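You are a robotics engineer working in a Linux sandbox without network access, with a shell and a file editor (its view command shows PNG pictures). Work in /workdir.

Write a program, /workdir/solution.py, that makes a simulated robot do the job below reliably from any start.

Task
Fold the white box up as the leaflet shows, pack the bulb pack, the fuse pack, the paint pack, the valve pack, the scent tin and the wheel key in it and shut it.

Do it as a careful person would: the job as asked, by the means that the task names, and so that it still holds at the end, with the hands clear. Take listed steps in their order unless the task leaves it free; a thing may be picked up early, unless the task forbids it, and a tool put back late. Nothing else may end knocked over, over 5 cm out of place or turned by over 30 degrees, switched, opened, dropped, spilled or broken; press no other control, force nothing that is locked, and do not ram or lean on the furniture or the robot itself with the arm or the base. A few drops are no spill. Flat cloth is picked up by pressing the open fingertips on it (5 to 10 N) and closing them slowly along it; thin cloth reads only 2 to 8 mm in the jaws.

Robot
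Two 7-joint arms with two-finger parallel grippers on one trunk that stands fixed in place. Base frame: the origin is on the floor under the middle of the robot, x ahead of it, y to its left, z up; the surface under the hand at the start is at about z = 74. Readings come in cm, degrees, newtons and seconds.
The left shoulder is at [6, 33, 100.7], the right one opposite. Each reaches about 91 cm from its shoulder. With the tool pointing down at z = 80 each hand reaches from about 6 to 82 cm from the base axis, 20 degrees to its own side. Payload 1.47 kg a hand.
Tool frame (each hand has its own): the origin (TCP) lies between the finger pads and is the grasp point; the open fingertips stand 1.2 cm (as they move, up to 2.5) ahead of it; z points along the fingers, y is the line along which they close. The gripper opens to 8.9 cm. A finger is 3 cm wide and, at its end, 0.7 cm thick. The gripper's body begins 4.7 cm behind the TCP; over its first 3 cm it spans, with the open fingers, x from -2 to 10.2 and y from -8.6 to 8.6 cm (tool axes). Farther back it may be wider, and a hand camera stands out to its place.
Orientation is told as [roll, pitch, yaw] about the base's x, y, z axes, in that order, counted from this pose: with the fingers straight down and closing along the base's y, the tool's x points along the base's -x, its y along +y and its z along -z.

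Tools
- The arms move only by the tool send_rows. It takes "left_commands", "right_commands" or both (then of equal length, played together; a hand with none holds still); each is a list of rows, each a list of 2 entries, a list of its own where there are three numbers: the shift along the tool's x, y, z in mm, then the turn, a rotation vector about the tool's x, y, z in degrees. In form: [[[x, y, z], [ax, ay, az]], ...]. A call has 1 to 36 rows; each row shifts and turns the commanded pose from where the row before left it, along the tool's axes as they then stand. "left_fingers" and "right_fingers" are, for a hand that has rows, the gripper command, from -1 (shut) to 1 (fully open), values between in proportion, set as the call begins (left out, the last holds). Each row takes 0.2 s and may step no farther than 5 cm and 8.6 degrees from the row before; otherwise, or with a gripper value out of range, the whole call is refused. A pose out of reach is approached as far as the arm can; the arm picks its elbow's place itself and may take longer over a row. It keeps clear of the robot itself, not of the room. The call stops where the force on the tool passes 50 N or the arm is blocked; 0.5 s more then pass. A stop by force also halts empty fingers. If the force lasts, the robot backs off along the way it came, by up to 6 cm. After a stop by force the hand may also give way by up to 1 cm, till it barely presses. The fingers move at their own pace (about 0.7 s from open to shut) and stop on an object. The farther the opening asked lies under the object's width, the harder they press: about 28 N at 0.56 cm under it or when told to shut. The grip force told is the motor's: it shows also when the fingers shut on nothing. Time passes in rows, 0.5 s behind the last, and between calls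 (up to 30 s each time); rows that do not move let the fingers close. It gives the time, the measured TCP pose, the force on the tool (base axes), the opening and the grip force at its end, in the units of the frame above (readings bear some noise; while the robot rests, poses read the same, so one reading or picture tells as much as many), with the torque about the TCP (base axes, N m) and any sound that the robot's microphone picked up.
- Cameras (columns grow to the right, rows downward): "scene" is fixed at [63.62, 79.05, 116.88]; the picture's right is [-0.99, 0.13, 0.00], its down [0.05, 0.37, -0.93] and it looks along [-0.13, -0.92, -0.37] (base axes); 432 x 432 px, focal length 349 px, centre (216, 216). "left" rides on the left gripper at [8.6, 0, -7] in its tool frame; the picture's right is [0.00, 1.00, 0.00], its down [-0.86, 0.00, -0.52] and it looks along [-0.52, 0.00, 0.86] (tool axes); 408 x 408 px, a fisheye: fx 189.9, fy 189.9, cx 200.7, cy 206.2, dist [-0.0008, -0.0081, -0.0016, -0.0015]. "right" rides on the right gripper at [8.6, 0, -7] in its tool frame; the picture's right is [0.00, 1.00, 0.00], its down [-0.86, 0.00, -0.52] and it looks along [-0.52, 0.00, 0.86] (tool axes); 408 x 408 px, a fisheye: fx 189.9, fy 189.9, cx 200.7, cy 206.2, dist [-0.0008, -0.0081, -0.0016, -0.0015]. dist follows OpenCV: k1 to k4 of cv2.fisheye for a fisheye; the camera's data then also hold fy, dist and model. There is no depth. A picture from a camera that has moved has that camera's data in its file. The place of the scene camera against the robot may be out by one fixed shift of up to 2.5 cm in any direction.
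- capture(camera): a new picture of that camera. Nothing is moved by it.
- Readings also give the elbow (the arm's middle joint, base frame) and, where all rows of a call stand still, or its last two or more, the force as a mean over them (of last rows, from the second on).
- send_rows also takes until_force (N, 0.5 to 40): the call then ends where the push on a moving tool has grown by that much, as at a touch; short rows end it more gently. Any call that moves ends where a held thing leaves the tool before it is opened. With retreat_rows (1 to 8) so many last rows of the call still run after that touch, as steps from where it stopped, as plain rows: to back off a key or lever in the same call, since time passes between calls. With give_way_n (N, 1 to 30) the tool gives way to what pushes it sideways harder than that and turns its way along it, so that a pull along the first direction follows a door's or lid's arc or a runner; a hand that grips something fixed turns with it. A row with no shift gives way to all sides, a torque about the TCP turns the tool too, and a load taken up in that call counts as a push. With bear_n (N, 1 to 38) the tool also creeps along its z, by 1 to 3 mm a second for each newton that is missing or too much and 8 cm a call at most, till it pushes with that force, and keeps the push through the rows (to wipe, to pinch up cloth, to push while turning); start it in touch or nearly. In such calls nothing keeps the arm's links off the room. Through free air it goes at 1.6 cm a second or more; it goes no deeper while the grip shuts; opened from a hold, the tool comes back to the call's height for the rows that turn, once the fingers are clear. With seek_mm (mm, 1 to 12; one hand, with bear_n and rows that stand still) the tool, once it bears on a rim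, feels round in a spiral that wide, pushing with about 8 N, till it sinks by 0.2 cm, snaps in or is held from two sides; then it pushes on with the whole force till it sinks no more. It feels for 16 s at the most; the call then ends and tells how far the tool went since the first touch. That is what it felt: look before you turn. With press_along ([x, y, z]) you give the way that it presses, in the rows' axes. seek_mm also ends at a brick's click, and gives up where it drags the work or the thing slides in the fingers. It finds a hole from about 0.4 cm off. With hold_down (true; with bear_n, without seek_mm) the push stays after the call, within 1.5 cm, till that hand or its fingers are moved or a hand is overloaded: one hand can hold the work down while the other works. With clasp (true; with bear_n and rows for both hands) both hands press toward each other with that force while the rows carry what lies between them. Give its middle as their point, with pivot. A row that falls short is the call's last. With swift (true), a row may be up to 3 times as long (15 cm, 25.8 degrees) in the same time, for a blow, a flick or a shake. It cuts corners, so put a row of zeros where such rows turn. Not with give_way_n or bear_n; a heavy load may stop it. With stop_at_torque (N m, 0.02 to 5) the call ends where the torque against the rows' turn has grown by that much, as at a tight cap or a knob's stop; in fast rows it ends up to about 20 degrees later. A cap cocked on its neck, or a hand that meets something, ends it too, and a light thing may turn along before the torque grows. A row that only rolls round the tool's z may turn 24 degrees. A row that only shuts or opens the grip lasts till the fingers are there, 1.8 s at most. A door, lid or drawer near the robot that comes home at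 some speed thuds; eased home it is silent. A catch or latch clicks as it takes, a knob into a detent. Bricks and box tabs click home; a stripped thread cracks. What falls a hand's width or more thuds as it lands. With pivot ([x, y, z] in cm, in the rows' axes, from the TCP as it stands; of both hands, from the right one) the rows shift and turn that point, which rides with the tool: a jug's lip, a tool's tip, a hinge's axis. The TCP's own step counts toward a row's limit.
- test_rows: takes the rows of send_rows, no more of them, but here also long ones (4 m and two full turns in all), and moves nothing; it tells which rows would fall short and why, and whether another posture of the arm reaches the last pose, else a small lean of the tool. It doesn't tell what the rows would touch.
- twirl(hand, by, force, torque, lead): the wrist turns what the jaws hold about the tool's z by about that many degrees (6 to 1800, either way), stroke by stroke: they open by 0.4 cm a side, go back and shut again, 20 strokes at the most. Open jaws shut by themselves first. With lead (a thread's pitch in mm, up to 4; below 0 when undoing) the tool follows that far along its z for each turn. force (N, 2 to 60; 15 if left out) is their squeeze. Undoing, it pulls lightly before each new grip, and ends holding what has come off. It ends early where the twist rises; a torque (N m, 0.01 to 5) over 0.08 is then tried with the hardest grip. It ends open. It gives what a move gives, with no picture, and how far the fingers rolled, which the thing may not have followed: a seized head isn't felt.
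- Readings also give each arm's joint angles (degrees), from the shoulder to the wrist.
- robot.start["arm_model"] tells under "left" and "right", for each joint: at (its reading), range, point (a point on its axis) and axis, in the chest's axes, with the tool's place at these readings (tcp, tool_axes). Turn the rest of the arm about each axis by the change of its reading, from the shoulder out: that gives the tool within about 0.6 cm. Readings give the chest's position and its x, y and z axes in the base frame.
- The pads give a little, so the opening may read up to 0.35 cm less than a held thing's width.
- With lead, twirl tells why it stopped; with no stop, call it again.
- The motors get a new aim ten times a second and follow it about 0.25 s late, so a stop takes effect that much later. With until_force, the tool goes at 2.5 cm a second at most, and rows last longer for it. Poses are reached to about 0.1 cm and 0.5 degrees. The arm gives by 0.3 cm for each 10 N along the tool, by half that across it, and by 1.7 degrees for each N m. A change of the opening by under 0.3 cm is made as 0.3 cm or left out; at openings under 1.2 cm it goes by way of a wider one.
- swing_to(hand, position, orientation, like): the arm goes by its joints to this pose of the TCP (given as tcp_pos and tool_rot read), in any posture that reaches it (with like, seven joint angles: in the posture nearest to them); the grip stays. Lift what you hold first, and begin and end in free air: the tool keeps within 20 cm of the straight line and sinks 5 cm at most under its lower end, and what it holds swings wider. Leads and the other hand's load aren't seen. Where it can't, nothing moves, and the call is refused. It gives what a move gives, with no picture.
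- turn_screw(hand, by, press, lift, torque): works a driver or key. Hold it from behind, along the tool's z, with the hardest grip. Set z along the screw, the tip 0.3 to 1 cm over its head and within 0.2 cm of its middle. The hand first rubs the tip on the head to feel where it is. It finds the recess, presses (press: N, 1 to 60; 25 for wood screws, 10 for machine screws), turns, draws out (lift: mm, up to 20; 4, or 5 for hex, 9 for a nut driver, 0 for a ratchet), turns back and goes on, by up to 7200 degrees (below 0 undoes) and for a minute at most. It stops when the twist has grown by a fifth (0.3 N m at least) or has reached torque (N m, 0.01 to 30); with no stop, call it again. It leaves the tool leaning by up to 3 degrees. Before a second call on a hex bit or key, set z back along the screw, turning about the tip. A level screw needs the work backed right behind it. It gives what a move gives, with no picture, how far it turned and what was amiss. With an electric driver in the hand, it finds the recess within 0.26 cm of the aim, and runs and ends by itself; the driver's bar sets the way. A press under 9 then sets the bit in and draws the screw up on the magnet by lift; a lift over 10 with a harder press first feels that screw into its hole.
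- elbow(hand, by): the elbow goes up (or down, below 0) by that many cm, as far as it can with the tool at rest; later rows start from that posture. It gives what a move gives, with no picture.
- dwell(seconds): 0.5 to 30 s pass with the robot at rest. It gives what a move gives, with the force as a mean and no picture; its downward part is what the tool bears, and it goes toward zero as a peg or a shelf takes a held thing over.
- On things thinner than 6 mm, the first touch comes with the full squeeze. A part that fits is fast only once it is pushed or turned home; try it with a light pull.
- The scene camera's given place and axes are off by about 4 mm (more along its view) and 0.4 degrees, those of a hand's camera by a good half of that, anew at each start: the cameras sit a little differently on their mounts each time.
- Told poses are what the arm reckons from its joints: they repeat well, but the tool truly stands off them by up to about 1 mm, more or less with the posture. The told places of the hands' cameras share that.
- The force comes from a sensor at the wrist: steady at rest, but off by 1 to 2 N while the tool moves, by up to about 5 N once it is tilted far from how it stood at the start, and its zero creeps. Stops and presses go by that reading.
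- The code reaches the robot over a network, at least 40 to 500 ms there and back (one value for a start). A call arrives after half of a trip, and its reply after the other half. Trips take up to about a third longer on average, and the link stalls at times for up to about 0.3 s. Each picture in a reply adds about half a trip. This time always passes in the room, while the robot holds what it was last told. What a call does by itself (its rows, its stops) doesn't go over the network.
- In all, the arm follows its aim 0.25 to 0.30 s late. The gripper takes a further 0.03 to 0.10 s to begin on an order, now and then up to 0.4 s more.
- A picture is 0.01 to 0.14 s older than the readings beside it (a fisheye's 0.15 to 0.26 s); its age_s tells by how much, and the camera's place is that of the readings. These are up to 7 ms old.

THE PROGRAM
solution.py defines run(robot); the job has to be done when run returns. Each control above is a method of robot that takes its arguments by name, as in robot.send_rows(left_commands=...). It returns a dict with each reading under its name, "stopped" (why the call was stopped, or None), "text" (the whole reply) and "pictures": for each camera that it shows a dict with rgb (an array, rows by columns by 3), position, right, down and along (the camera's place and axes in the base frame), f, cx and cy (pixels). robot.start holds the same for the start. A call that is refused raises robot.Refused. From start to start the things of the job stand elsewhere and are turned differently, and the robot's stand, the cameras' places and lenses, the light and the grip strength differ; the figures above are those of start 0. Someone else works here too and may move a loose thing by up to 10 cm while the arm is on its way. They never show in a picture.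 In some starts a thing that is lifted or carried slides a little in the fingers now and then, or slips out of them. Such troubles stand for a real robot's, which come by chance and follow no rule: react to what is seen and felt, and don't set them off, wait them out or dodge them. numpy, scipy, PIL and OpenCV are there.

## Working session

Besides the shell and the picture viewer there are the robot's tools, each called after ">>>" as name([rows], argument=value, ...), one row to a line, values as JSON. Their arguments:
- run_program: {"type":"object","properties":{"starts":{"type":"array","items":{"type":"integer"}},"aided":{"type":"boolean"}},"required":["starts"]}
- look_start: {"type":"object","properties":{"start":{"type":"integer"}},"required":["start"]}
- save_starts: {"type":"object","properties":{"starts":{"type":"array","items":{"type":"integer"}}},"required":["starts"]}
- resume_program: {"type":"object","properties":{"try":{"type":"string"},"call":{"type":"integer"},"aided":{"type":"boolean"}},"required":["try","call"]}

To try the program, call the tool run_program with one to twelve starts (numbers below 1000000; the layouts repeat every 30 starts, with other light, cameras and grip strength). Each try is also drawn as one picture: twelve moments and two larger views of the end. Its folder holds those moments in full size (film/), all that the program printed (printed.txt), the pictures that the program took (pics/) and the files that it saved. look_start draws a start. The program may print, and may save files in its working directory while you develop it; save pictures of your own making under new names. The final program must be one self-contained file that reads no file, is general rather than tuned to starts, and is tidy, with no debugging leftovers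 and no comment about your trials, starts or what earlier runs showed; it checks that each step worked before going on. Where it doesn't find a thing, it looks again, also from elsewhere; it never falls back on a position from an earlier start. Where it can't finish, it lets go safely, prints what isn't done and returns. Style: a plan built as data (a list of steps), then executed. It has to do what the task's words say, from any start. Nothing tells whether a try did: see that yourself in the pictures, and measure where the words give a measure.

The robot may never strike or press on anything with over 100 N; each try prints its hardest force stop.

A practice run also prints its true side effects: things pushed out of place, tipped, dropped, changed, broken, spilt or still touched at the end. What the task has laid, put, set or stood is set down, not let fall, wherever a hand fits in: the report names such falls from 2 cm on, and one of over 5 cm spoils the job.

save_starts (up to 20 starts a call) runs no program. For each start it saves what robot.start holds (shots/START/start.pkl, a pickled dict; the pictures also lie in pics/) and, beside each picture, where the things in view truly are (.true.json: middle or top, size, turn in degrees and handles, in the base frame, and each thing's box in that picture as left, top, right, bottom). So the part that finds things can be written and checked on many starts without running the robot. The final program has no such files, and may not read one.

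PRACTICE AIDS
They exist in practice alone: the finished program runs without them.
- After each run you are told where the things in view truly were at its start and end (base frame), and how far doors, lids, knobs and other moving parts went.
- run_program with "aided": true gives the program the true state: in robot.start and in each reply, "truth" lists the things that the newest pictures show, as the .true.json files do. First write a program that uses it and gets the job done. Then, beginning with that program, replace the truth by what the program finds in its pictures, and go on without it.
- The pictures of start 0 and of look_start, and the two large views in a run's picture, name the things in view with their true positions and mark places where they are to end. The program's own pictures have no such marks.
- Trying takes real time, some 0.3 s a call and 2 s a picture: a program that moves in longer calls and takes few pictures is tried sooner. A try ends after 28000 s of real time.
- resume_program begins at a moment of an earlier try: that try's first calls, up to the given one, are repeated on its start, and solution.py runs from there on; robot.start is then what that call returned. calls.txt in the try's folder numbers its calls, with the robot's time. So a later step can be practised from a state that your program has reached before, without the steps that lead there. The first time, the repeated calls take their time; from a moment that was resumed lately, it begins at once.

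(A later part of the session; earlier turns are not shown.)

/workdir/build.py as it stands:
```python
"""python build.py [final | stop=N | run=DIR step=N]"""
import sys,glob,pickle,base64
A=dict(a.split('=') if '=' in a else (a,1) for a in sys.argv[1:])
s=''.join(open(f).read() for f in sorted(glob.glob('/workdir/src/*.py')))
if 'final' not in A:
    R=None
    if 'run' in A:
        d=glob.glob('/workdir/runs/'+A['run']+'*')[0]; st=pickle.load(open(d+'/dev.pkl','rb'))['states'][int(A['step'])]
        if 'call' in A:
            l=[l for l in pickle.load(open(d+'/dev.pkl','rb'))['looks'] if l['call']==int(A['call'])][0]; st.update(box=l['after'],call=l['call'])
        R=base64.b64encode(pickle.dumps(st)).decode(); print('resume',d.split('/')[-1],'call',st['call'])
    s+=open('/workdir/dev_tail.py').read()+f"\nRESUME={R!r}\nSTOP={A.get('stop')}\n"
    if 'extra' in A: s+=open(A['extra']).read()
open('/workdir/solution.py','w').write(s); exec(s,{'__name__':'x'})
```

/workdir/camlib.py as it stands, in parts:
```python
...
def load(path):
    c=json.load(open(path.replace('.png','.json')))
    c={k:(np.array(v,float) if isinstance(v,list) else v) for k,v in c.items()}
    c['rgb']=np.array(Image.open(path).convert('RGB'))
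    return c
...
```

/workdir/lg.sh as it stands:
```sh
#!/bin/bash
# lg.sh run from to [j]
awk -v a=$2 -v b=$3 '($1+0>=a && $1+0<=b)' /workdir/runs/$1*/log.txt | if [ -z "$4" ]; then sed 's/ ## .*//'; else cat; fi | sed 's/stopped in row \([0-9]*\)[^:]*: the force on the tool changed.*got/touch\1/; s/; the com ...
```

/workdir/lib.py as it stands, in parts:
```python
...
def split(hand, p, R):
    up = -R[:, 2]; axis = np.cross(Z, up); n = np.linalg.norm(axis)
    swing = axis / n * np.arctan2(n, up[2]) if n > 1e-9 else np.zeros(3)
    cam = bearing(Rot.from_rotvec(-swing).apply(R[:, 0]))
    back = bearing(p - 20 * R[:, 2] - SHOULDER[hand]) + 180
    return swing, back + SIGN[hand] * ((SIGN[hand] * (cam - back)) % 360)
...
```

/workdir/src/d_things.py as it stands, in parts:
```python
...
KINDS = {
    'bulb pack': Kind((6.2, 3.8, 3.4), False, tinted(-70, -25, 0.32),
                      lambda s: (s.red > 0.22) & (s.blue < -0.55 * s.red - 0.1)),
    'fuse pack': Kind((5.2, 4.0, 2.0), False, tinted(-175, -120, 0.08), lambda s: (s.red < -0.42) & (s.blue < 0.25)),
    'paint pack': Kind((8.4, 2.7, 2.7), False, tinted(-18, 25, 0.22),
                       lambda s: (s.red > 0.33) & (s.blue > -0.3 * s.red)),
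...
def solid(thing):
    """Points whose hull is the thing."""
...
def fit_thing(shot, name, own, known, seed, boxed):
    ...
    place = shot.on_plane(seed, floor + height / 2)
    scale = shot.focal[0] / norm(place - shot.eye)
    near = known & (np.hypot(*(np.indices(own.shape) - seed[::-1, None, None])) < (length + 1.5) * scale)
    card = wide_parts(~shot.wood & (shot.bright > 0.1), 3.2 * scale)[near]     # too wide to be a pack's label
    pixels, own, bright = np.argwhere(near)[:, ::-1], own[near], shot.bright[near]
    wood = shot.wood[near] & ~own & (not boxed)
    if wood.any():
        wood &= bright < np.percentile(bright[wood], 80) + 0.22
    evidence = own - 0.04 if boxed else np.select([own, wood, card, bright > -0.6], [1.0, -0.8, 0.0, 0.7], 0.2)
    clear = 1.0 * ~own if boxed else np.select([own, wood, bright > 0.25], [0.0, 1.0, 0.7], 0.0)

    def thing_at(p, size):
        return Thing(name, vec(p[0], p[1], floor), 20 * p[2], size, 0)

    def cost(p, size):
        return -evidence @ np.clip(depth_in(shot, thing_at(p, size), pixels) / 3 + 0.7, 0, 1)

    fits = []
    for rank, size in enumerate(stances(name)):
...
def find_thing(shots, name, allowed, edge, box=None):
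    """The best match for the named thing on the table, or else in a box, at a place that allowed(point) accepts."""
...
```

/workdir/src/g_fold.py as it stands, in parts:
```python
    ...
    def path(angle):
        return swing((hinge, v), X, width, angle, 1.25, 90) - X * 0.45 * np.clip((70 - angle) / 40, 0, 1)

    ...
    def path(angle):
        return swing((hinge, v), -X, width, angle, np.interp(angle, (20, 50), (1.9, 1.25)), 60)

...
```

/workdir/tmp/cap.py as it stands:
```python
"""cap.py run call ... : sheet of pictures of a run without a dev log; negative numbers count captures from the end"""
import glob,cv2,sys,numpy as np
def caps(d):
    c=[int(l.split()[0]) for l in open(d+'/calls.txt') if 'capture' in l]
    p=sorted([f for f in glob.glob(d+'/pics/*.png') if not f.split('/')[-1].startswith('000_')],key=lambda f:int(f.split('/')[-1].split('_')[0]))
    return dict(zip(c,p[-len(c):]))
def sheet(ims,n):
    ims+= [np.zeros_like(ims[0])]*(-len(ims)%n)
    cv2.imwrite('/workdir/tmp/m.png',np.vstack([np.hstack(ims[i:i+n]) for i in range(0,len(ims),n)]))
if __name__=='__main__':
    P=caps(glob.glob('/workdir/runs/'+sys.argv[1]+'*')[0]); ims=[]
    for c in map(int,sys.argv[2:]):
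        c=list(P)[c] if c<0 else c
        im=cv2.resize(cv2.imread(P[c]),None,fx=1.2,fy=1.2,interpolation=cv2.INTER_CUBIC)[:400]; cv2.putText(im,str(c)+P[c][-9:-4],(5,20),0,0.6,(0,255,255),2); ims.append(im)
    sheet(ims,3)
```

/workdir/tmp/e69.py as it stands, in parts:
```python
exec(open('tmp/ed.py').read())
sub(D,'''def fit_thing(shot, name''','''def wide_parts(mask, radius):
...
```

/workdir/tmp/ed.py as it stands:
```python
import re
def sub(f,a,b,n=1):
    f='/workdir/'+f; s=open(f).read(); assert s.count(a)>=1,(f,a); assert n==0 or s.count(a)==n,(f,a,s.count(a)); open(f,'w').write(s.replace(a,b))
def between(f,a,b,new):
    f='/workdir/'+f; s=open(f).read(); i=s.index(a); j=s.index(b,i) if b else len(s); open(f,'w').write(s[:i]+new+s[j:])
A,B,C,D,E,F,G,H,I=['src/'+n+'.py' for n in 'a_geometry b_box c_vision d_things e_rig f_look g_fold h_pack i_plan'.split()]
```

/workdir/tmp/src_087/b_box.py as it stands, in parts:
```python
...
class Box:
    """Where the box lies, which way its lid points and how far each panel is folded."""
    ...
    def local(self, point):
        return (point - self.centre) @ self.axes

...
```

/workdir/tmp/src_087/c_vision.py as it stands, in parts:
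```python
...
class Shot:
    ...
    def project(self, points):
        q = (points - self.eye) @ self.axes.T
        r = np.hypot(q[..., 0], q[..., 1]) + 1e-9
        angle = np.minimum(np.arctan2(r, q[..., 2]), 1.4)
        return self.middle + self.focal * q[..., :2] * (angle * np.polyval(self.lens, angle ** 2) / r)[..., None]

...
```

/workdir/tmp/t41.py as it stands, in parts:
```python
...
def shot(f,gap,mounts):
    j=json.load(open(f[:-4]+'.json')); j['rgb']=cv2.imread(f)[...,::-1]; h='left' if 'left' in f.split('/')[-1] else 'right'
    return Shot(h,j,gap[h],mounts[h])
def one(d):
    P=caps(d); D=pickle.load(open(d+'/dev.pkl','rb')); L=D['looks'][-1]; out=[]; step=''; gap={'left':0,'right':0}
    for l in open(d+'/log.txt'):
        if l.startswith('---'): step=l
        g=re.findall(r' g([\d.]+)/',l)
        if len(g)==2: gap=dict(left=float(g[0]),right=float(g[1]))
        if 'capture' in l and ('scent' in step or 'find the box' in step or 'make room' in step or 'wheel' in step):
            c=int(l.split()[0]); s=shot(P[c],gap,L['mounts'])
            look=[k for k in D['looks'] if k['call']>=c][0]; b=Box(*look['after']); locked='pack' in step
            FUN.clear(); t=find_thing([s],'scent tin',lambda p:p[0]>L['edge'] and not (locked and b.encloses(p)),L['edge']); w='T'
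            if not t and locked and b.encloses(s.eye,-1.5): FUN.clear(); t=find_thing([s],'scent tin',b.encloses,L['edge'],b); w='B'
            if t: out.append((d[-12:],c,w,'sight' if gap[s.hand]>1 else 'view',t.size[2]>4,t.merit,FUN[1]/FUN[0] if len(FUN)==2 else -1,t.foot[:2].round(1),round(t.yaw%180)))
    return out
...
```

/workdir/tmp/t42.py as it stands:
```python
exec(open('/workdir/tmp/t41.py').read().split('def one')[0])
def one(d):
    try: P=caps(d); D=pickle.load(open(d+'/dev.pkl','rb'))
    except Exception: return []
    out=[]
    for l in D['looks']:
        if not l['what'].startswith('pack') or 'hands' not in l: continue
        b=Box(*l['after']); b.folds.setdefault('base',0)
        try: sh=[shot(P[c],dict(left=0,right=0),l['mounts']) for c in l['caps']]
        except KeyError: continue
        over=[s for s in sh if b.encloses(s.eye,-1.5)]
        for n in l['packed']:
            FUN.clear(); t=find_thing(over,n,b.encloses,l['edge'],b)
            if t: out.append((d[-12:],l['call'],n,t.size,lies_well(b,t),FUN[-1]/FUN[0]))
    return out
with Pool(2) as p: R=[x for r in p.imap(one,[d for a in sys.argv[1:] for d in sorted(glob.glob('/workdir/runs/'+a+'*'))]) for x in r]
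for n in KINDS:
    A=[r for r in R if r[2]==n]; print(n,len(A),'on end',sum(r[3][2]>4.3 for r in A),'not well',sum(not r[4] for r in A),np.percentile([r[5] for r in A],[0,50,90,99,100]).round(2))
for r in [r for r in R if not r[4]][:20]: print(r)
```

```bash
cd /workdir && W=120 ./lg.sh 090_start146 25 66 | grep -v capture | sed 's/ | r.*//' ; grep -h "shut the lid ag" runs/08[79]_start*/notes.txt | sed -E 's/.*lid (ag[0-9.]*).*(BW=[0-9\/]*).*(LID=[0-9\/]*).*/\1 \2 \3/' | cut -c1-40 | tr '\n' ';'; python - <<'E'
import sys,glob,cv2; sys.path.insert(0,'/workdir/tmp'); from cap import sheet
d='/workdir/runs/090_start146'
c=[int(l.split()[0]) for l in open(d+'/log.txt') if 'capture' in l]
p=sorted(glob.glob(d+'/pics/*.png'),key=lambda f:int(f.split('/')[-1].split('_')[0])); P=dict(zip(c,p[-len(c):]))
ims=[]
for k in (24,37,47,51,67,108):
    im=cv2.imread(P[k])[:330].copy(); cv2.putText(im,str(k),(5,20),0,0.6,(0,255,255),2); ims.append(im)
sheet(ims,3)
E
```

```text
25 t=1322 l* p[69.18, 3.05, 83.23] F[0.1, 0.2, 1.3] g7.59/0.1
26 t=1325 l* p[69.13, 3.07, 78.06] F[0.0, 0.4, 0.7] g7.59/0.1
27 t=1328 l* p[69.13, 3.07, 78.08] F[0.3, 0.4, 1.0] g5.19/15.9
28 t=1329 l* p[69.1, 3.06, 82.47] F[-0.1, 0.4, 0.1] g5.19/16.1
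29 t=1331 l* p[71.1, 29.98, 82.2] F[-0.1, 0.1, 0.4] g5.19/16.0
30 t=1333 l* p[68.01, 30.06, 80.51] F[0.8, 0.4, 0.3] g5.19/15.9
31 t=1335 l* p[68.0, 30.05, 78.73] F[0.7, 0.5, 0.2] g5.19/16.5
32 t=1337 l* p[68.05, 30.04, 77.4] F[0.5, 0.5, 1.6] g5.19/16.6
33 t=1339 l* p[68.05, 30.04, 77.41] F[0.6, 0.4, 1.0] g6.15/0.1
34 t=1340 l* p[67.89, 30.08, 86.33] F[0.5, 0.6, 0.8] g6.15/0.0
35 t=1342 l p[67.94, 30.09, 86.36] F[0.5, 0.3, 0.6] g6.15/0.1
36 t=1346 l* p[62.33, 30.37, 86.95] F[0.2, 0.2, 0.7] g7.56/0.0
38 t=1348 l* p[68.93, 29.69, 81.14] F[-0.3, 0.3, 0.4] g7.56/0.0
39 t=1350 l* p[68.88, 29.68, 77.42] F[0.0, 0.2, 0.6] g7.56/0.2
40 t=1353 l* p[68.9, 29.68, 77.52] F[-0.2, 0.8, 0.6] g5.16/18.4
41 t=1354 l* p[68.88, 29.63, 81.77] F[-0.3, 0.3, 0.6] g4.71/0.1
42 t=1356 l* p[68.87, 29.66, 81.78] F[-0.3, 0.3, 0.6] g5.73/0.1
43 t=1357 l* p[68.84, 29.63, 90.81] F[0.1, 0.3, 0.6] g5.73/0.0
44 t=1358 l* p[68.86, 29.61, 90.77] F[-0.1, 0.3, 0.5] g5.73/0.1
45 t=1359 l p[68.85, 29.62, 90.78] F[-0.2, 0.5, 0.3] g5.73/0.0
46 t=1362 l* p[47.97, 18.03, 99.98] F[0.0, 0.5, 0.5] g0.0/22.4
49 t=1369 l p[47.97, 18.02, 99.98] F[0.3, 0.5, 0.6] g0.0/21.4
50 t=1373 l* p[63.17, 22.5, 97.11] F[0.0, 0.4, 0.7] g7.56/0.0
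52 t=1374 l p[63.18, 22.5, 97.12] F[0.0, 0.4, 0.5] g7.56/0.0
53 t=1378 l* p[60.4, 34.39, 86.98] F[-0.3, 0.8, 0.8] g7.56/0.1
55 t=1380 l* p[69.11, 29.48, 81.22] F[0.3, 0.8, 0.7] g7.56/0.0
56 t=1382 l* p[69.0, 29.51, 77.44] F[0.2, -0.1, 0.2] g7.56/0.0
57 t=1385 l* p[69.01, 29.5, 77.47] F[-0.1, 0.0, 1.0] g5.13/17.9
58 t=1386 l* p[69.05, 29.48, 81.82] F[-0.2, 0.1, 0.4] g5.13/17.6
59 t=1387 l* p[71.95, 31.45, 81.66] F[-0.4, 0.6, -0.1] g5.13/18.2
60 t=1388 l* p[72.04, 31.48, 80.49] F[0.0, 0.3, 0.4] g5.13/18.0
61 t=1390 l* p[71.99, 31.45, 78.64] F[-0.4, 0.3, 0.3] g5.13/17.7
62 t=1392 l* p[72.04, 31.47, 77.45] F[0.1, 0.5, 0.9] g5.13/17.9
63 t=1394 l* p[72.04, 31.46, 77.45] F[-0.4, 0.5, 0.7] g6.12/0.1
64 t=1395 l* p[71.86, 31.39, 86.32] F[-0.4, 0.7, -0.2] g6.12/0.0
65 t=1397 l p[71.98, 31.45, 86.43] F[-0.1, 0.5, 0.6] g6.12/0.0
66 t=1400 l* p[63.31, 31.61, 86.95] F[-0.2, 0.4, 0.6] g7.59/0.0
ag0.83 BW=90 LID=88/92;ag0.87 BW=90 LID=89/92;ag0.91 BW=88/88 LID=94/95;ag0.85 BW=89 LID=88/92;ag0.87 BW=87 LID=95/95;ag0.90 BW=87 LID=95/95;ag0.90 BW=87 LID=95/95;ag0.84 BW=94/88 LID=88/95;ag0.91 BW=87 LID=95/95;ag0.97 BW=88 LID=93/94;ag0.95 BW=87/88 LID=93/95;ag0.97 BW=87 LID=93;[23 c524 t1180] shut the lid ag0.73 (11.;ag0.83 BW=90 LID=88;ag0.89 BW=89 LID=93;ag0.86 BW=87 LID=95;ag0.87 BW=87 LID=95;ag0.96 BW=87 LID=93;ag0.97 BW=88 LID=93;ag0.86 BW=87 LID=95;ag0.89 BW=88 LID=92;ag0.87 BW=87 LID=95;ag0.88 BW=87 LID=95;ag0.80 BW=86 LID=84;[23 c686 t1562] shut the lid ag0.80 (11.;[23 c720 t1660] shut the lid ag0.81 (11.;[23 c752 t1759] shut the lid ag0.81 (11.;
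```

View /workdir/tmp/m.png

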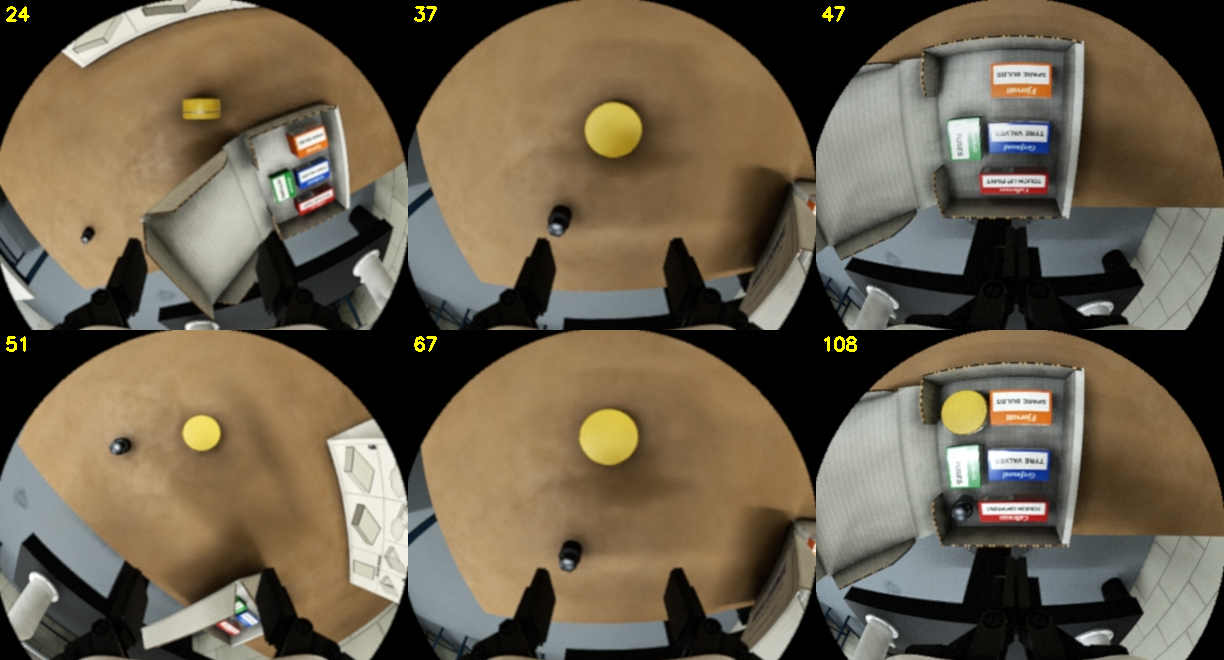

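```bash
cd /workdir && python build.py run=089_start146 step=22
```

```text
resume 089_start146 call 588
```

>>> resume_program(try="089_start146", call=588)

```text
start 146: the program ran to its end; ended at 1934 s after 259 calls; force stops 0; side effects: none; picture: runs/091_start146/film.png
truly, at the start (base frame, cm): white box middle [60.1, -18.7, 74.1], turned 24.0 degrees; bulb pack middle [51.1, -60.3, 75.7], turned -130.0 degrees; white box inside top [60.1, -18.5, 74.3], turned 24.0 degrees; fuse pack middle [58.5, -51.6, 75.0], turned -142.0 degrees; paint pack middle [50.6, -42.6, 75.3], turned 167.0 degrees; valve pack middle [75.1, 12.4, 75.1], turned -63.0 degrees; scent tin middle [49.9, 30.3, 75.3], turned 77.0 degrees; wheel key middle [47.4, 21.3, 75.8], turned -169.0 degrees; white box lid flap middle [47.6, 8.9, 74.1], turned to 0.0 degrees (shut 90.0, open 0.0); white box lid middle [51.6, 0.1, 74.1], turned to -0.0 degrees (shut 90.0, open 0.0); white box left lid wing middle [40.9, -4.4, 74.1], turned to 0.0 degrees (shut 90.0, open 0.0); white box right lid wing middle [62.0, 5.2, 74.1], turned to 0.0 degrees (shut 90.0, open 0.0); white box left front ear middle [53.2, -33.6, 74.1], turned to -0.0 degrees (shut 90.0, open 0.0); white box back wall middle [55.7, -9.0, 74.1], turned to -0.0 degrees (shut 90.0, open 0.0); white box left back ear middle [44.4, -14.3, 74.1], turned to 0.0 degrees (shut 90.0, open 0.0); white box left side middle [48.7, -23.9, 74.1], turned to 0.0 degrees (shut 90.0, open 0.0)
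truly, at the end (base frame, cm): white box lid flap middle [53.0, -16.4, 79.4], turned to 91.4 degrees (shut 90.0, open 0.0); white box wall top middle [53.0, -17.3, 79.0], turned to 89.9 degrees (shut 90.0, open 0.0); white box lid middle [53.0, -8.6, 80.2], turned to 84.3 degrees (shut 90.0, open 0.0); white box front wall middle [53.0, -17.6, 76.6], turned to 89.4 degrees (shut 90.0, open 0.0); white box left lid wing middle [43.3, -9.2, 78.4], turned to 89.5 degrees (shut 90.0, open 0.0); white box left side middle [42.8, -9.4, 76.6], turned to 89.2 degrees (shut 90.0, open 0.0); white box right lid wing middle [62.6, -9.2, 78.4], turned to 91.9 degrees (shut 90.0, open 0.0); white box right side middle [63.2, -9.5, 76.6], turned to 89.2 degrees (shut 90.0, open 0.0); white box back wall middle [53.0, -1.1, 76.6], turned to 86.6 degrees (shut 90.0, open 0.0)
truly, parts that move: white box lid flap turns from 90 (shut) to 0 (open) degrees: 0 at the start, 0 to 97.7 on the way, 91.4 at the end; white box lid turns from 90 (shut) to 0 (open) degrees: -0 at the start, -0 to 84.4 on the way, 84.3 at the end; white box left lid wing turns from 90 (shut) to 0 (open) degrees: 0 at the start, 0 to 89.8 on the way, 89.5 at the end; white box right lid wing turns from 90 (shut) to 0 (open) degrees: 0 at the start, 0 to 92.4 on the way, 91.9 at the end; white box left front ear turns from 90 (shut) to 0 (open) degrees: -0 at the start, -0 to -0 on the way, -0 at the end; white box back wall turns from 90 (shut) to 0 (open) degrees: -0 at the start, -0 to 90.5 on the way, 86.6 at the end; white box left back ear turns from 90 (shut) to 0 (open) degrees: 0 at the start, 0 to 90.1 on the way, 89.3 at the end; white box left side turns from 90 (shut) to 0 (open) degrees: 0 at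 the start, 0 to 89.3 on the way, 89.2 at the end
FAILED at 23 shut the lid t=1934 troubles 5
```

```bash
cd /workdir; cut -c1-120 runs/091_start146/notes.txt | grep -v confirm; W=125 ./lg.sh 091_start146 30 125 | grep -v capture | sed -E 's/ l p\[[^|]*\| //' | head -60
```

```text
[22 c15 t1345] pack the wheel key ag0.64 (11.5 -9.0 90.3) FW=90 WT=90 IW=90 BW=43 FL=57 fS=90 fFE=90 fBE=92 fW=94 nS=90 
  TROUBLE at 27: the scent tin is not where it was
[23 c32 t1375] pack the scent tin ag0.64 (11.6 -9.0 90.4)  in:w,v,f,b,p
  TROUBLE at 46: the scent tin is not where it was
[23 c51 t1408] pack the scent tin ag0.64 (11.5 -9.0 90.3)  in:w,v,f,b,p
  TROUBLE at 63: the scent tin is not where it was
[23 c68 t1436] pack the scent tin ag0.65 (11.6 -9.0 90.4)  in:w,v,f,b,p
  TROUBLE at 82: the scent tin is not where it was
[23 c87 t1469] pack the scent tin ag0.64 (11.5 -9.0 90.3)  in:w,v,f,b,p
  TROUBLE at 101: the scent tin is not where it was
[23 c106 t1501] pack the scent tin ag0.64 (11.5 -9.0 90.4)  in:w,v,f,b,p
[23 c109 t1506] pack the scent tin ag0.64 (11.5 -9.0 90.4)  in:w,v,f,b,p
[23 c145 t1596] shut the lid ag0.79 (11.6 -9.3 89.9) BW=86 LID=84 FL=90 in:w,v,f,b,p
[23 c184 t1704] shut the lid ag0.79 (11.6 -9.3 89.8)  in:w,v,f,b,p
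[23 c220 t1806] shut the lid ag0.80 (11.7 -9.3 89.8) fBE=97 in:w,v,f,b,p
[23 c255 t1909] shut the lid ag0.79 (11.8 -9.4 89.9) FL=97 in:w,v,f,b,p
FAILED at 23 shut the lid
30 t=1375 l* p[48.12, 17.98, 100.06] F[-0.1, 0.4, 0.7] g0.0/20.6 | r* p[47.29, -11.02, 90.96] F[-0.2, -0.4, 0.1] g0.0/20.3 
33 t=1381 l* p[42.07, 42.03, 101.0] F[-0.2, 0.6, 0.2] g0.0/20.5 | r p[47.32, -11.04, 90.96] F[-0.1, -0.4, 0.4] g0.0/20.7 
34 t=1385r* p[58.5, 3.85, 97.29] F[0.0, -0.2, 0.1] g6.33/0.1 
36 t=1387 l* p[42.11, 41.98, 101.02] F[-0.1, 0.4, 0.4] g0.0/19.9 | r p[58.49, 3.85, 97.29] F[-0.1, -0.2, 0.1] g6.33/0.1 
37 t=1389r* p[55.46, 4.24, 97.25] F[-0.1, -0.1, 0.0] g7.59/0.2 
39 t=1391r* p[55.52, 4.18, 104.93] F[0.1, -0.4, -0.2] g7.59/0.1 
40 t=1393r p[45.96, -22.02, 104.95] F[-0.1, -0.3, 0.7] g7.59/0.0 
41 t=1394 l* p[42.11, 42.0, 100.98] F[0.2, 0.3, 0.4] g0.0/20.4 | r p[45.97, -21.99, 104.97] F[0.1, -0.3, 0.5] g7.59/0.1 
42 t=1397r* p[48.82, -3.22, 97.48] F[0.2, -0.4, 0.5] g7.59/0.2 
44 t=1399 l* p[42.1, 42.01, 100.98] F[-0.2, 0.5, 1.0] g0.0/20.4 | r p[48.81, -3.22, 97.49] F[0.1, -0.3, 0.3] g7.59/0.0 
45 t=1402r* p[58.29, 3.82, 97.45] F[0.1, -0.4, 0.1] g6.33/0.1 
47 t=1403 l* p[42.1, 42.01, 100.99] F[0.0, 0.4, 0.6] g0.0/20.2 | r p[58.28, 3.82, 97.45] F[0.2, -0.3, 0.1] g6.33/0.1 
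48 t=1404r* p[58.28, 3.82, 97.45] F[0.1, -0.4, 0.2] g6.33/0.0 
49 t=1408 l* p[48.09, 17.96, 100.08] F[0.1, 0.7, 0.7] g0.0/20.1 | r* p[47.29, -10.95, 91.09] F[0.3, 0.0, 0.4] g0.0/20.8 
52 t=1414 l* p[42.12, 42.06, 101.02] F[-0.2, 0.1, 0.5] g0.0/20.7 | r p[47.29, -10.95, 91.1] F[0.3, -0.3, 0.1] g0.0/20.4 
53 t=1418r* p[58.18, 3.93, 97.49] F[-0.2, -0.5, 0.3] g6.33/0.0 
55 t=1420 l* p[42.14, 42.01, 101.02] F[-0.3, 0.1, 0.6] g0.0/20.2 | r p[58.19, 3.92, 97.49] F[-0.1, -0.4, 0.4] g6.33/0.1 
56 t=1422r* p[56.96, 4.78, 97.47] F[0.3, -0.3, 0.2] g7.59/0.1 
58 t=1424 l* p[42.14, 42.01, 101.02] F[-0.4, 0.1, 0.5] g0.0/20.4 | r p[56.97, 4.78, 97.48] F[0.3, -0.2, 0.3] g7.59/0.1 
59 t=1426r* p[49.26, -1.63, 97.51] F[0.0, -0.5, 0.5] g7.59/0.0 
61 t=1428 l* p[42.11, 41.98, 101.02] F[-0.2, 0.2, 0.7] g0.0/20.5 | r p[49.27, -1.62, 97.52] F[0.1, -0.5, 0.5] g7.59/0.0 
62 t=1430r* p[58.24, 3.78, 97.53] F[0.1, -0.1, 0.4] g6.33/0.0 
64 t=1432 l* p[42.11, 41.99, 101.02] F[-0.3, 0.3, 0.7] g0.0/20.1 | r p[58.23, 3.78, 97.53] F[0.1, 0.0, 0.4] g6.33/0.1 
65 t=1432r* p[58.23, 3.78, 97.53] F[0.2, -0.1, 0.4] g6.33/0.0 
66 t=1436 l* p[48.15, 18.01, 100.0] F[-0.1, 0.2, 0.5] g0.0/20.2 | r* p[47.21, -10.94, 91.07] F[-0.1, -0.2, 0.2] g0.0/19.8 
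69 t=1442 l* p[42.08, 42.04, 100.99] F[-0.5, 0.1, 0.6] g0.0/20.5 | r p[47.25, -10.96, 91.08] F[0.1, -0.2, 0.1] g0.0/20.1 
70 t=1446r* p[58.09, 3.97, 97.52] F[0.0, -0.5, 0.1] g6.33/0.0 
72 t=1448 l* p[42.1, 41.99, 100.99] F[-0.2, 0.3, 0.6] g0.0/20.4 | r p[58.09, 3.96, 97.52] F[0.0, -0.4, 0.1] g6.33/0.0 
73 t=1450r* p[56.49, 4.7, 97.5] F[0.0, -0.2, -0.1] g7.59/0.1 
75 t=1452r* p[56.56, 4.7, 105.06] F[-0.2, -0.5, 0.2] g7.59/0.1 
76 t=1454r p[45.96, -22.02, 104.98] F[0.1, -0.5, 0.3] g7.59/0.0 
77 t=1455 l* p[42.11, 42.04, 101.0] F[-0.3, 0.5, 0.5] g0.0/20.3 | r p[45.97, -22.0, 104.97] F[0.1, -0.4, 0.2] g7.59/0.0 
78 t=1458r* p[49.29, -2.1, 97.36] F[-0.4, -0.4, 0.2] g7.59/0.0 
80 t=1460 l* p[42.11, 42.03, 101.0] F[-0.2, 0.2, 0.8] g0.0/20.2 | r p[49.29, -2.12, 97.36] F[-0.3, -0.3, 0.2] g7.59/0.1 
81 t=1462r* p[58.34, 3.66, 97.29] F[0.0, -0.1, 0.2] g6.33/0.2 
83 t=1464 l* p[42.11, 42.04, 101.0] F[-0.2, 0.5, 0.5] g0.0/20.7 | r p[58.33, 3.65, 97.29] F[0.0, -0.1, 0.2] g6.33/0.2 
84 t=1465r* p[58.33, 3.65, 97.29] F[0.1, 0.0, 0.3] g6.33/0.1 
85 t=1469 l* p[48.13, 17.97, 100.07] F[-0.2, 0.1, 0.6] g0.0/20.3 | r* p[47.35, -11.16, 90.95] F[-0.2, -0.3, 0.1] g0.0/20.4 
88 t=1474 l* p[42.11, 42.05, 101.01] F[-0.3, 0.3, 0.8] g0.0/19.9 | r p[47.32, -11.11, 90.97] F[0.1, -0.5, 0.1] g0.0/20.4 
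89 t=1478r* p[58.17, 3.85, 97.3] F[0.0, -0.7, 0.2] g6.33/0.0 
91 t=1480 l* p[42.12, 42.0, 101.0] F[-0.2, 0.5, 0.4] g0.0/20.0 | r p[58.17, 3.85, 97.3] F[0.0, -0.6, 0.1] g6.33/0.0 
92 t=1483r* p[55.63, 4.34, 97.25] F[0.2, -0.4, 0.2] g7.59/0.0 
94 t=1484r* p[55.6, 4.41, 104.81] F[0.3, -0.3, -0.2] g7.59/0.0 
95 t=1487r p[45.96, -22.04, 104.98] F[-0.3, -0.4, 0.2] g7.59/0.1 
96 t=1488 l* p[42.1, 42.0, 101.0] F[-0.5, 0.2, 0.9] g0.0/20.0 | r p[45.98, -22.0, 104.99] F[-0.5, -0.3, 0.2] g7.59/0.1 
97 t=1491r* p[49.06, -3.05, 97.42] F[0.1, -0.5, -0.1] g7.59/0.0 
99 t=1492 l* p[42.1, 42.01, 101.0] F[-0.2, 0.3, 0.8] g0.0/20.6 | r p[49.05, -3.06, 97.42] F[0.1, -0.4, -0.1] g7.59/0.0 
100 t=1495r* p[58.21, 3.7, 97.39] F[-0.1, -0.3, 0.4] g6.33/0.1 
102 t=1496 l* p[42.1, 42.01, 101.0] F[-0.4, 0.3, 0.6] g0.0/19.9 | r p[58.2, 3.7, 97.4] F[-0.1, -0.3, 0.4] g6.33/0.0 
103 t=1498r* p[58.2, 3.7, 97.39] F[-0.1, -0.3, 0.5] g6.33/0.1 
104 t=1501 l* p[48.13, 17.99, 100.02] F[-0.3, 0.0, 0.6] g0.0/20.3 | r* p[47.34, -11.07, 91.02] F[0.0, -0.6, 0.5] g0.0/21.1 
107 t=1506 l* p[48.12, 17.98, 100.03] F[-0.3, 0.4, 0.5] g0.0/20.5 | r* p[47.38, -11.03, 91.02] F[0.2, -0.5, 0.1] g0.0/20.9 
110 t=1512 l* p[52.7, 27.04, 88.21] F[0.2, 0.7, 0.8] g6.81/0.1 | r p[47.37, -11.04, 91.04] F[0.3, -0.3, 0.0] g0.0/21.0 
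111 t=1514 l* p[52.78, 18.22, 81.75] F[0.2, 1.6, 1.0] g6.81/0.0 | r p[47.38, -11.03, 91.04] F[0.2, -0.3, 0.2] g0.0/20.6 
112 t=1517r* p[52.97, -18.36, 83.14] F[-0.5, 0.7, -0.6] g0.0/20.7 
113 t=1520r* p[53.02, -18.38, 81.09] F[-0.5, 0.1, 0.7] g0.0/21.2 touch
114 t=1521r* p[53.01, -18.38, 80.99] F[0.8, 1.3, 9.4] g0.0/20.9 
115 t=1522r* p[53.01, -18.38, 80.94] F[-0.9, 1.0, 13.5] g0.0/20.8 
118 t=1526 l* p[52.8, 3.41, 87.56] F[0.4, 1.6, 0.9] g6.81/0.0 | r p[53.01, -18.39, 80.94] F[-0.9, 1.0, 13.7] g0.0/20.1 
119 t=1529 l* p[52.82, -2.49, 83.26] F[0.1, 2.8, 1.5] g6.81/0.1 | r p[53.01, -18.39, 80.94] F[-0.8, 1.1, 13.5] g0.0/20.8 
```

```bash
cd /workdir && cat > tmp/t43.py <<'E'
exec(open('/workdir/tmp/t41.py').read().split('def one')[0])
from cap import sheet
d='/workdir/runs/091_start146'
c=[int(l.split()[0]) for l in open(d+'/log.txt') if 'capture' in l]
p=sorted(glob.glob(d+'/pics/*.png'),key=lambda f:int(f.split('/')[-1].split('_')[0])); P=dict(zip(c,p[-len(c):]))
L=pickle.load(open(d+'/dev.pkl','rb'))['looks'][1]; b=Box(*L['after']); ims=[]
for k,g in ((31,0),(35,6.33),(38,7.59),(43,7.59),(46,6.33),(57,7.59)):
    s=shot(P[k],dict(left=g,right=g),L['mounts']); FUN.clear(); t=find_thing([s],'scent tin',b.encloses,L['edge'],b)
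    im=cv2.imread(P[k])[:330].copy(); cv2.putText(im,str(k),(5,20),0,0.6,(0,255,255),2)
    if t: cv2.polylines(im,[cv2.convexHull(np.int32(s.project(solid(t))))],True,(255,0,255),1); print(k,b.local(s.eye).round(1),b.local(t.foot).round(1),t.size,round(t.yaw%180),round(t.merit,2),np.round(FUN))
    ims.append(im)
sheet(ims,3)
E
python tmp/t43.py
```

```text
31 [ 3.  -2.  23.8] [5.8 4.3 0.3] (5.2, 2.7, 5.2) 2 0.97 [-1180. -1210.]
35 [ 6.2  4.3 30.1] [5.7 3.8 0.3] (5.2, 5.2, 2.7) 4 1.0 [-765. -739.]
38 [ 9.2  7.7 30.1] [5.7 3.8 0.3] (5.2, 2.7, 5.2) 179 0.97 [-728. -750.]
43 [ 2.5  0.2 30.2] [5.8 4.1 0.3] (5.2, 2.7, 5.2) 2 1.0 [-722. -735.]
46 [ 6.   4.3 30.3] [5.8 3.9 0.3] (5.2, 5.2, 2.7) 5 1.0 [-779. -747.]
57 [ 9.7  7.2 30.2] [5.9 3.8 0.3] (5.2, 2.7, 5.2) 179 1.0 [-723. -742.]
```

View /workdir/tmp/m.png

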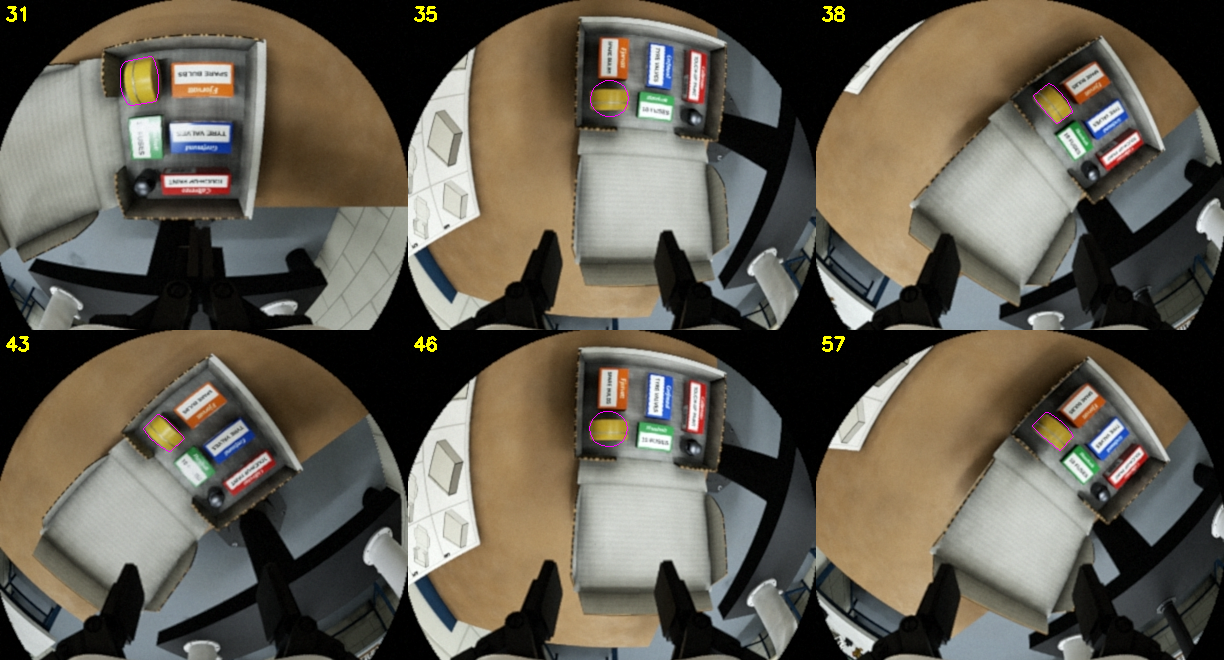

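```bash
cd /workdir && python - <<'E'
exec(open('tmp/ed.py').read())
sub(D,"""    evidence = own - 0.04 if boxed else np.select([own, wood, card, bright > -0.6], [1.0, -0.8, 0.0, 0.7], 0.2)
    clear = 1.0 * ~own if boxed else np.select([own, wood, bright > 0.25], [0.0, 1.0, 0.7], 0.0)
""","""    if boxed:                                  # a pack's label looks like the card, but a round thing has none
        evidence, clear = own - (0.3 if KINDS[name].round else 0.04), 1.0 * ~own
    else:
        evidence = np.select([own, wood, card, bright > -0.6], [1.0, -0.8, 0.0, 0.7], 0.2)
        clear = np.select([own, wood, bright > 0.25], [0.0, 1.0, 0.7], 0.0)
""")
E
python tmp/t43.py; sed -i "s/for n in l\['packed'\]:/for n in [n for n in l['packed'] if KINDS[n].round]:/; s/^for n in KINDS:/for n in list(KINDS)[4:]:/" tmp/t42.py; time timeout 560 python tmp/t42.py 07 08 | cut -c1-150
```

```text
31 [ 3.  -2.  23.8] [5.8 4.2 0.3] (5.2, 2.7, 5.2) 9 0.98 [-706. -784.]
35 [ 6.2  4.3 30.1] [5.7 3.9 0.3] (5.2, 2.7, 5.2) 2 1.0 [-469. -519.]
38 [ 9.2  7.7 30.1] [5.7 3.8 0.3] (5.2, 2.7, 5.2) 1 0.98 [-435. -515.]
43 [ 2.5  0.2 30.2] [5.8 4.1 0.3] (5.2, 2.7, 5.2) 3 1.0 [-432. -504.]
46 [ 6.   4.3 30.3] [5.8 3.9 0.3] (5.2, 2.7, 5.2) 3 1.0 [-486. -530.]
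57 [ 9.7  7.2 30.2] [5.9 3.8 0.3] (5.2, 2.7, 5.2) 0 1.0 [-432. -512.]
scent tin 135 on end 3 not well 3 [0.88 0.91 0.92 1.13 1.13]
wheel key 61 on end 0 not well 0 [-6.83 -0.38  1.    1.    1.  ]
('089_start146', 588, 'scent tin', (5.2, 2.7, 5.2), False, np.float64(1.1277215008335104))
('089_start146', 603, 'scent tin', (5.2, 2.7, 5.2), False, np.float64(1.1264889640836362))
('089_start146', 618, 'scent tin', (5.2, 2.7, 5.2), False, np.float64(1.1265607053962032))
real	0m19.396s
user	0m37.054s
sys	0m0.809s
```

```bash
cd /workdir && python build.py run=089_start146 step=22
```

```text
resume 089_start146 call 588
```

>>> resume_program(try="089_start146", call=588)

```text
start 146: the program ran to its end; ended at 1890 s after 203 calls; force stops 0; side effects: none; picture: runs/092_start146/film.png
truly, at the start (base frame, cm): white box middle [60.1, -18.7, 74.1], turned 24.0 degrees; bulb pack middle [51.1, -60.3, 75.7], turned -130.0 degrees; white box inside top [60.1, -18.5, 74.3], turned 24.0 degrees; fuse pack middle [58.5, -51.6, 75.0], turned -142.0 degrees; paint pack middle [50.6, -42.6, 75.3], turned 167.0 degrees; valve pack middle [75.1, 12.4, 75.1], turned -63.0 degrees; scent tin middle [49.9, 30.3, 75.3], turned 77.0 degrees; wheel key middle [47.4, 21.3, 75.8], turned -169.0 degrees; white box lid flap middle [47.6, 8.9, 74.1], turned to 0.0 degrees (shut 90.0, open 0.0); white box lid middle [51.6, 0.1, 74.1], turned to -0.0 degrees (shut 90.0, open 0.0); white box left lid wing middle [40.9, -4.4, 74.1], turned to 0.0 degrees (shut 90.0, open 0.0); white box right lid wing middle [62.0, 5.2, 74.1], turned to 0.0 degrees (shut 90.0, open 0.0); white box left front ear middle [53.2, -33.6, 74.1], turned to -0.0 degrees (shut 90.0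, open 0.0); white box back wall middle [55.7, -9.0, 74.1], turned to -0.0 degrees (shut 90.0, open 0.0); white box left back ear middle [44.4, -14.3, 74.1], turned to 0.0 degrees (shut 90.0, open 0.0); white box left side middle [48.7, -23.9, 74.1], turned to 0.0 degrees (shut 90.0, open 0.0)
truly, at the end (base frame, cm): white box lid flap middle [52.6, -17.5, 79.5], turned to 91.4 degrees (shut 90.0, open 0.0); white box wall top middle [52.6, -18.4, 79.0], turned to 89.9 degrees (shut 90.0, open 0.0); white box lid middle [52.8, -9.7, 80.2], turned to 84.1 degrees (shut 90.0, open 0.0); white box left lid wing middle [43.1, -10.0, 78.4], turned to 89.7 degrees (shut 90.0, open 0.0); white box front wall middle [52.5, -18.7, 76.6], turned to 89.4 degrees (shut 90.0, open 0.0); white box left side middle [42.6, -10.3, 76.6], turned to 89.2 degrees (shut 90.0, open 0.0); white box right lid wing middle [62.4, -10.5, 78.4], turned to 92.1 degrees (shut 90.0, open 0.0); white box right side middle [62.9, -10.8, 76.6], turned to 89.2 degrees (shut 90.0, open 0.0); white box back wall middle [53.0, -2.2, 76.6], turned to 86.6 degrees (shut 90.0, open 0.0)
truly, parts that move: white box lid flap turns from 90 (shut) to 0 (open) degrees: 0 at the start, 0 to 99.4 on the way, 91.4 at the end; white box lid turns from 90 (shut) to 0 (open) degrees: -0 at the start, -0 to 84.1 on the way, 84.1 at the end; white box left lid wing turns from 90 (shut) to 0 (open) degrees: 0 at the start, 0 to 89.8 on the way, 89.7 at the end; white box right lid wing turns from 90 (shut) to 0 (open) degrees: 0 at the start, 0 to 92.4 on the way, 92.1 at the end; white box left front ear turns from 90 (shut) to 0 (open) degrees: -0 at the start, -0 to -0 on the way, -0 at the end; white box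 back wall turns from 90 (shut) to 0 (open) degrees: -0 at the start, -0 to 90.5 on the way, 86.6 at the end; white box left back ear turns from 90 (shut) to 0 (open) degrees: 0 at the start, 0 to 90.1 on the way, 89.3 at the end; white box left side turns from 90 (shut) to 0 (open) degrees: 0 at the start, 0 to 89.3 on the way, 89.2 at the end
FAILED at 23 shut the lid t=1890 troubles 5
```

```bash
cd /workdir && cut -c1-100 runs/092_start146/notes.txt | grep -v confirm; W=200 ./lg.sh 092_start146 16 36 | grep -v capture | sed -E 's/ l p\[[^|]*\| //' | head -40; grep "^---\|capture" runs/092_start146/log.txt | awk '{printf "%s ", ($2=="capture")? $1 substr($4,2,1) : "|" $2 $NF}'
```

```text
[22 c15 t1345] pack the wheel key ag0.64 (11.5 -9.0 90.3) FW=90 WT=90 IW=90 BW=43 FL=57 fS=90 fFE=90
  TROUBLE at 20: the fingers met something at the scent tin
[23 c25 t1370] pack the scent tin ag0.65 (11.5 -9.0 90.4)  in:b,v,p,f,w
  TROUBLE at 30: the fingers met something at the scent tin
[23 c35 t1392] pack the scent tin ag0.65 (11.5 -9.0 90.3)  in:b,v,p,f,w
  TROUBLE at 40: the fingers met something at the scent tin
[23 c45 t1415] pack the scent tin ag0.64 (11.5 -9.0 90.3)  in:b,v,p,f,w
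  TROUBLE at 50: the fingers met something at the scent tin
[23 c55 t1439] pack the scent tin ag0.67 (11.5 -9.0 90.3)  in:b,v,p,f,w
  TROUBLE at 60: the fingers met something at the scent tin
[23 c65 t1461] pack the scent tin ag0.66 (11.5 -9.0 90.4)  in:b,v,p,f,w
[23 c68 t1466] pack the scent tin ag0.65 (11.5 -9.0 90.4)  in:b,v,p,f,w
[23 c101 t1554] shut the lid ag0.81 (11.6 -9.3 89.9) BW=86 LID=84 FL=90 in:b,v,p,f,w
[23 c135 t1658] shut the lid ag0.80 (11.5 -9.9 89.3) FL=98 in:b,v,p,f,w
[23 c167 t1763] shut the lid ag0.81 (11.5 -10.4 88.5)  in:b,v,p,f,w
[23 c199 t1867] shut the lid ag0.81 (11.6 -10.5 88.4)  in:b,v,p,f,w
FAILED at 23 shut the lid
16 t=1353 l* p[42.05, 42.08, 100.95] F[-0.1, 0.5, 0.4] g0.0/21.1 | r p[47.41, -11.03, 90.93] F[-0.2, -0.5, 0.5] g0.0/20.8 
17 t=1357r* p[57.77, 3.79, 97.28] F[-0.1, -0.2, 0.2] g6.33/0.0 
19 t=1360r* p[58.74, -5.2, 84.7] F[0.0, -0.3, 0.3] g6.33/0.1 
20 t=1362r* p[58.75, -5.18, 80.18] F[-0.6, -0.3, 1.4] g6.33/0.1 touch2
21 t=1363 l* p[42.08, 42.08, 100.94] F[-0.2, 0.6, 0.7] g0.0/21.3 | r p[58.77, -5.17, 80.19] F[-0.7, -0.5, 1.4] g6.33/0.0 
22 t=1365r* p[58.59, -4.98, 97.37] F[0.1, -0.3, 0.1] g6.33/0.0 
23 t=1370 l* p[48.15, 18.09, 99.98] F[0.0, 0.5, 0.7] g0.0/21.2 | r* p[47.25, -10.99, 91.04] F[0.2, -0.5, 0.5] g0.0/20.7 
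26 t=1375 l* p[42.12, 42.09, 100.9] F[0.0, 0.4, 0.5] g0.0/20.7 | r p[47.25, -10.97, 91.05] F[-0.1, -0.5, 0.2] g0.0/20.6 
27 t=1379r* p[57.46, 3.77, 97.38] F[0.0, -0.4, 0.5] g6.33/0.1 
29 t=1382r* p[58.73, -4.98, 84.93] F[0.4, 0.0, 0.5] g6.33/0.1 
30 t=1385r* p[58.63, -5.04, 80.2] F[-0.3, -0.3, 0.9] g6.33/0.1 touch2
31 t=1386 l* p[42.14, 42.04, 100.9] F[-0.1, 0.3, 0.6] g0.0/21.2 | r p[58.62, -5.01, 80.21] F[0.1, -0.3, 0.4] g6.33/0.3 
32 t=1388r* p[58.53, -4.99, 97.26] F[-0.3, -0.8, -0.7] g6.33/0.1 
33 t=1392 l* p[48.1, 17.95, 99.88] F[-0.4, 0.4, 0.5] g0.0/20.7 | r* p[47.23, -11.01, 90.95] F[0.2, -0.3, 0.3] g0.0/20.6 
36 t=1398 l* p[42.12, 42.04, 100.91] F[-0.3, 0.3, 0.7] g0.0/20.7 | r p[47.23, -11.01, 90.97] F[0.1, 0.2, 0.5] g0.0/20.6 
|22#0 3l 14r 15l |23#0 18r 24r 25l |23#1 28r 34r 35l |23#2 38r 44r 45l |23#3 48r 54r 55l |23#4 58r 64r 65l |23#5 67r 68l |23#0 75l 76r 92r 93l 95r 96l 100r 101l |23#1 108l 109r 124r 125l 129r 130l 134r 135l |23#2 142l 143r 158r 159l 161r 162l 166r 167l |23#3 174l 175r 190r 191l 193r 194l 198r 199l 
```

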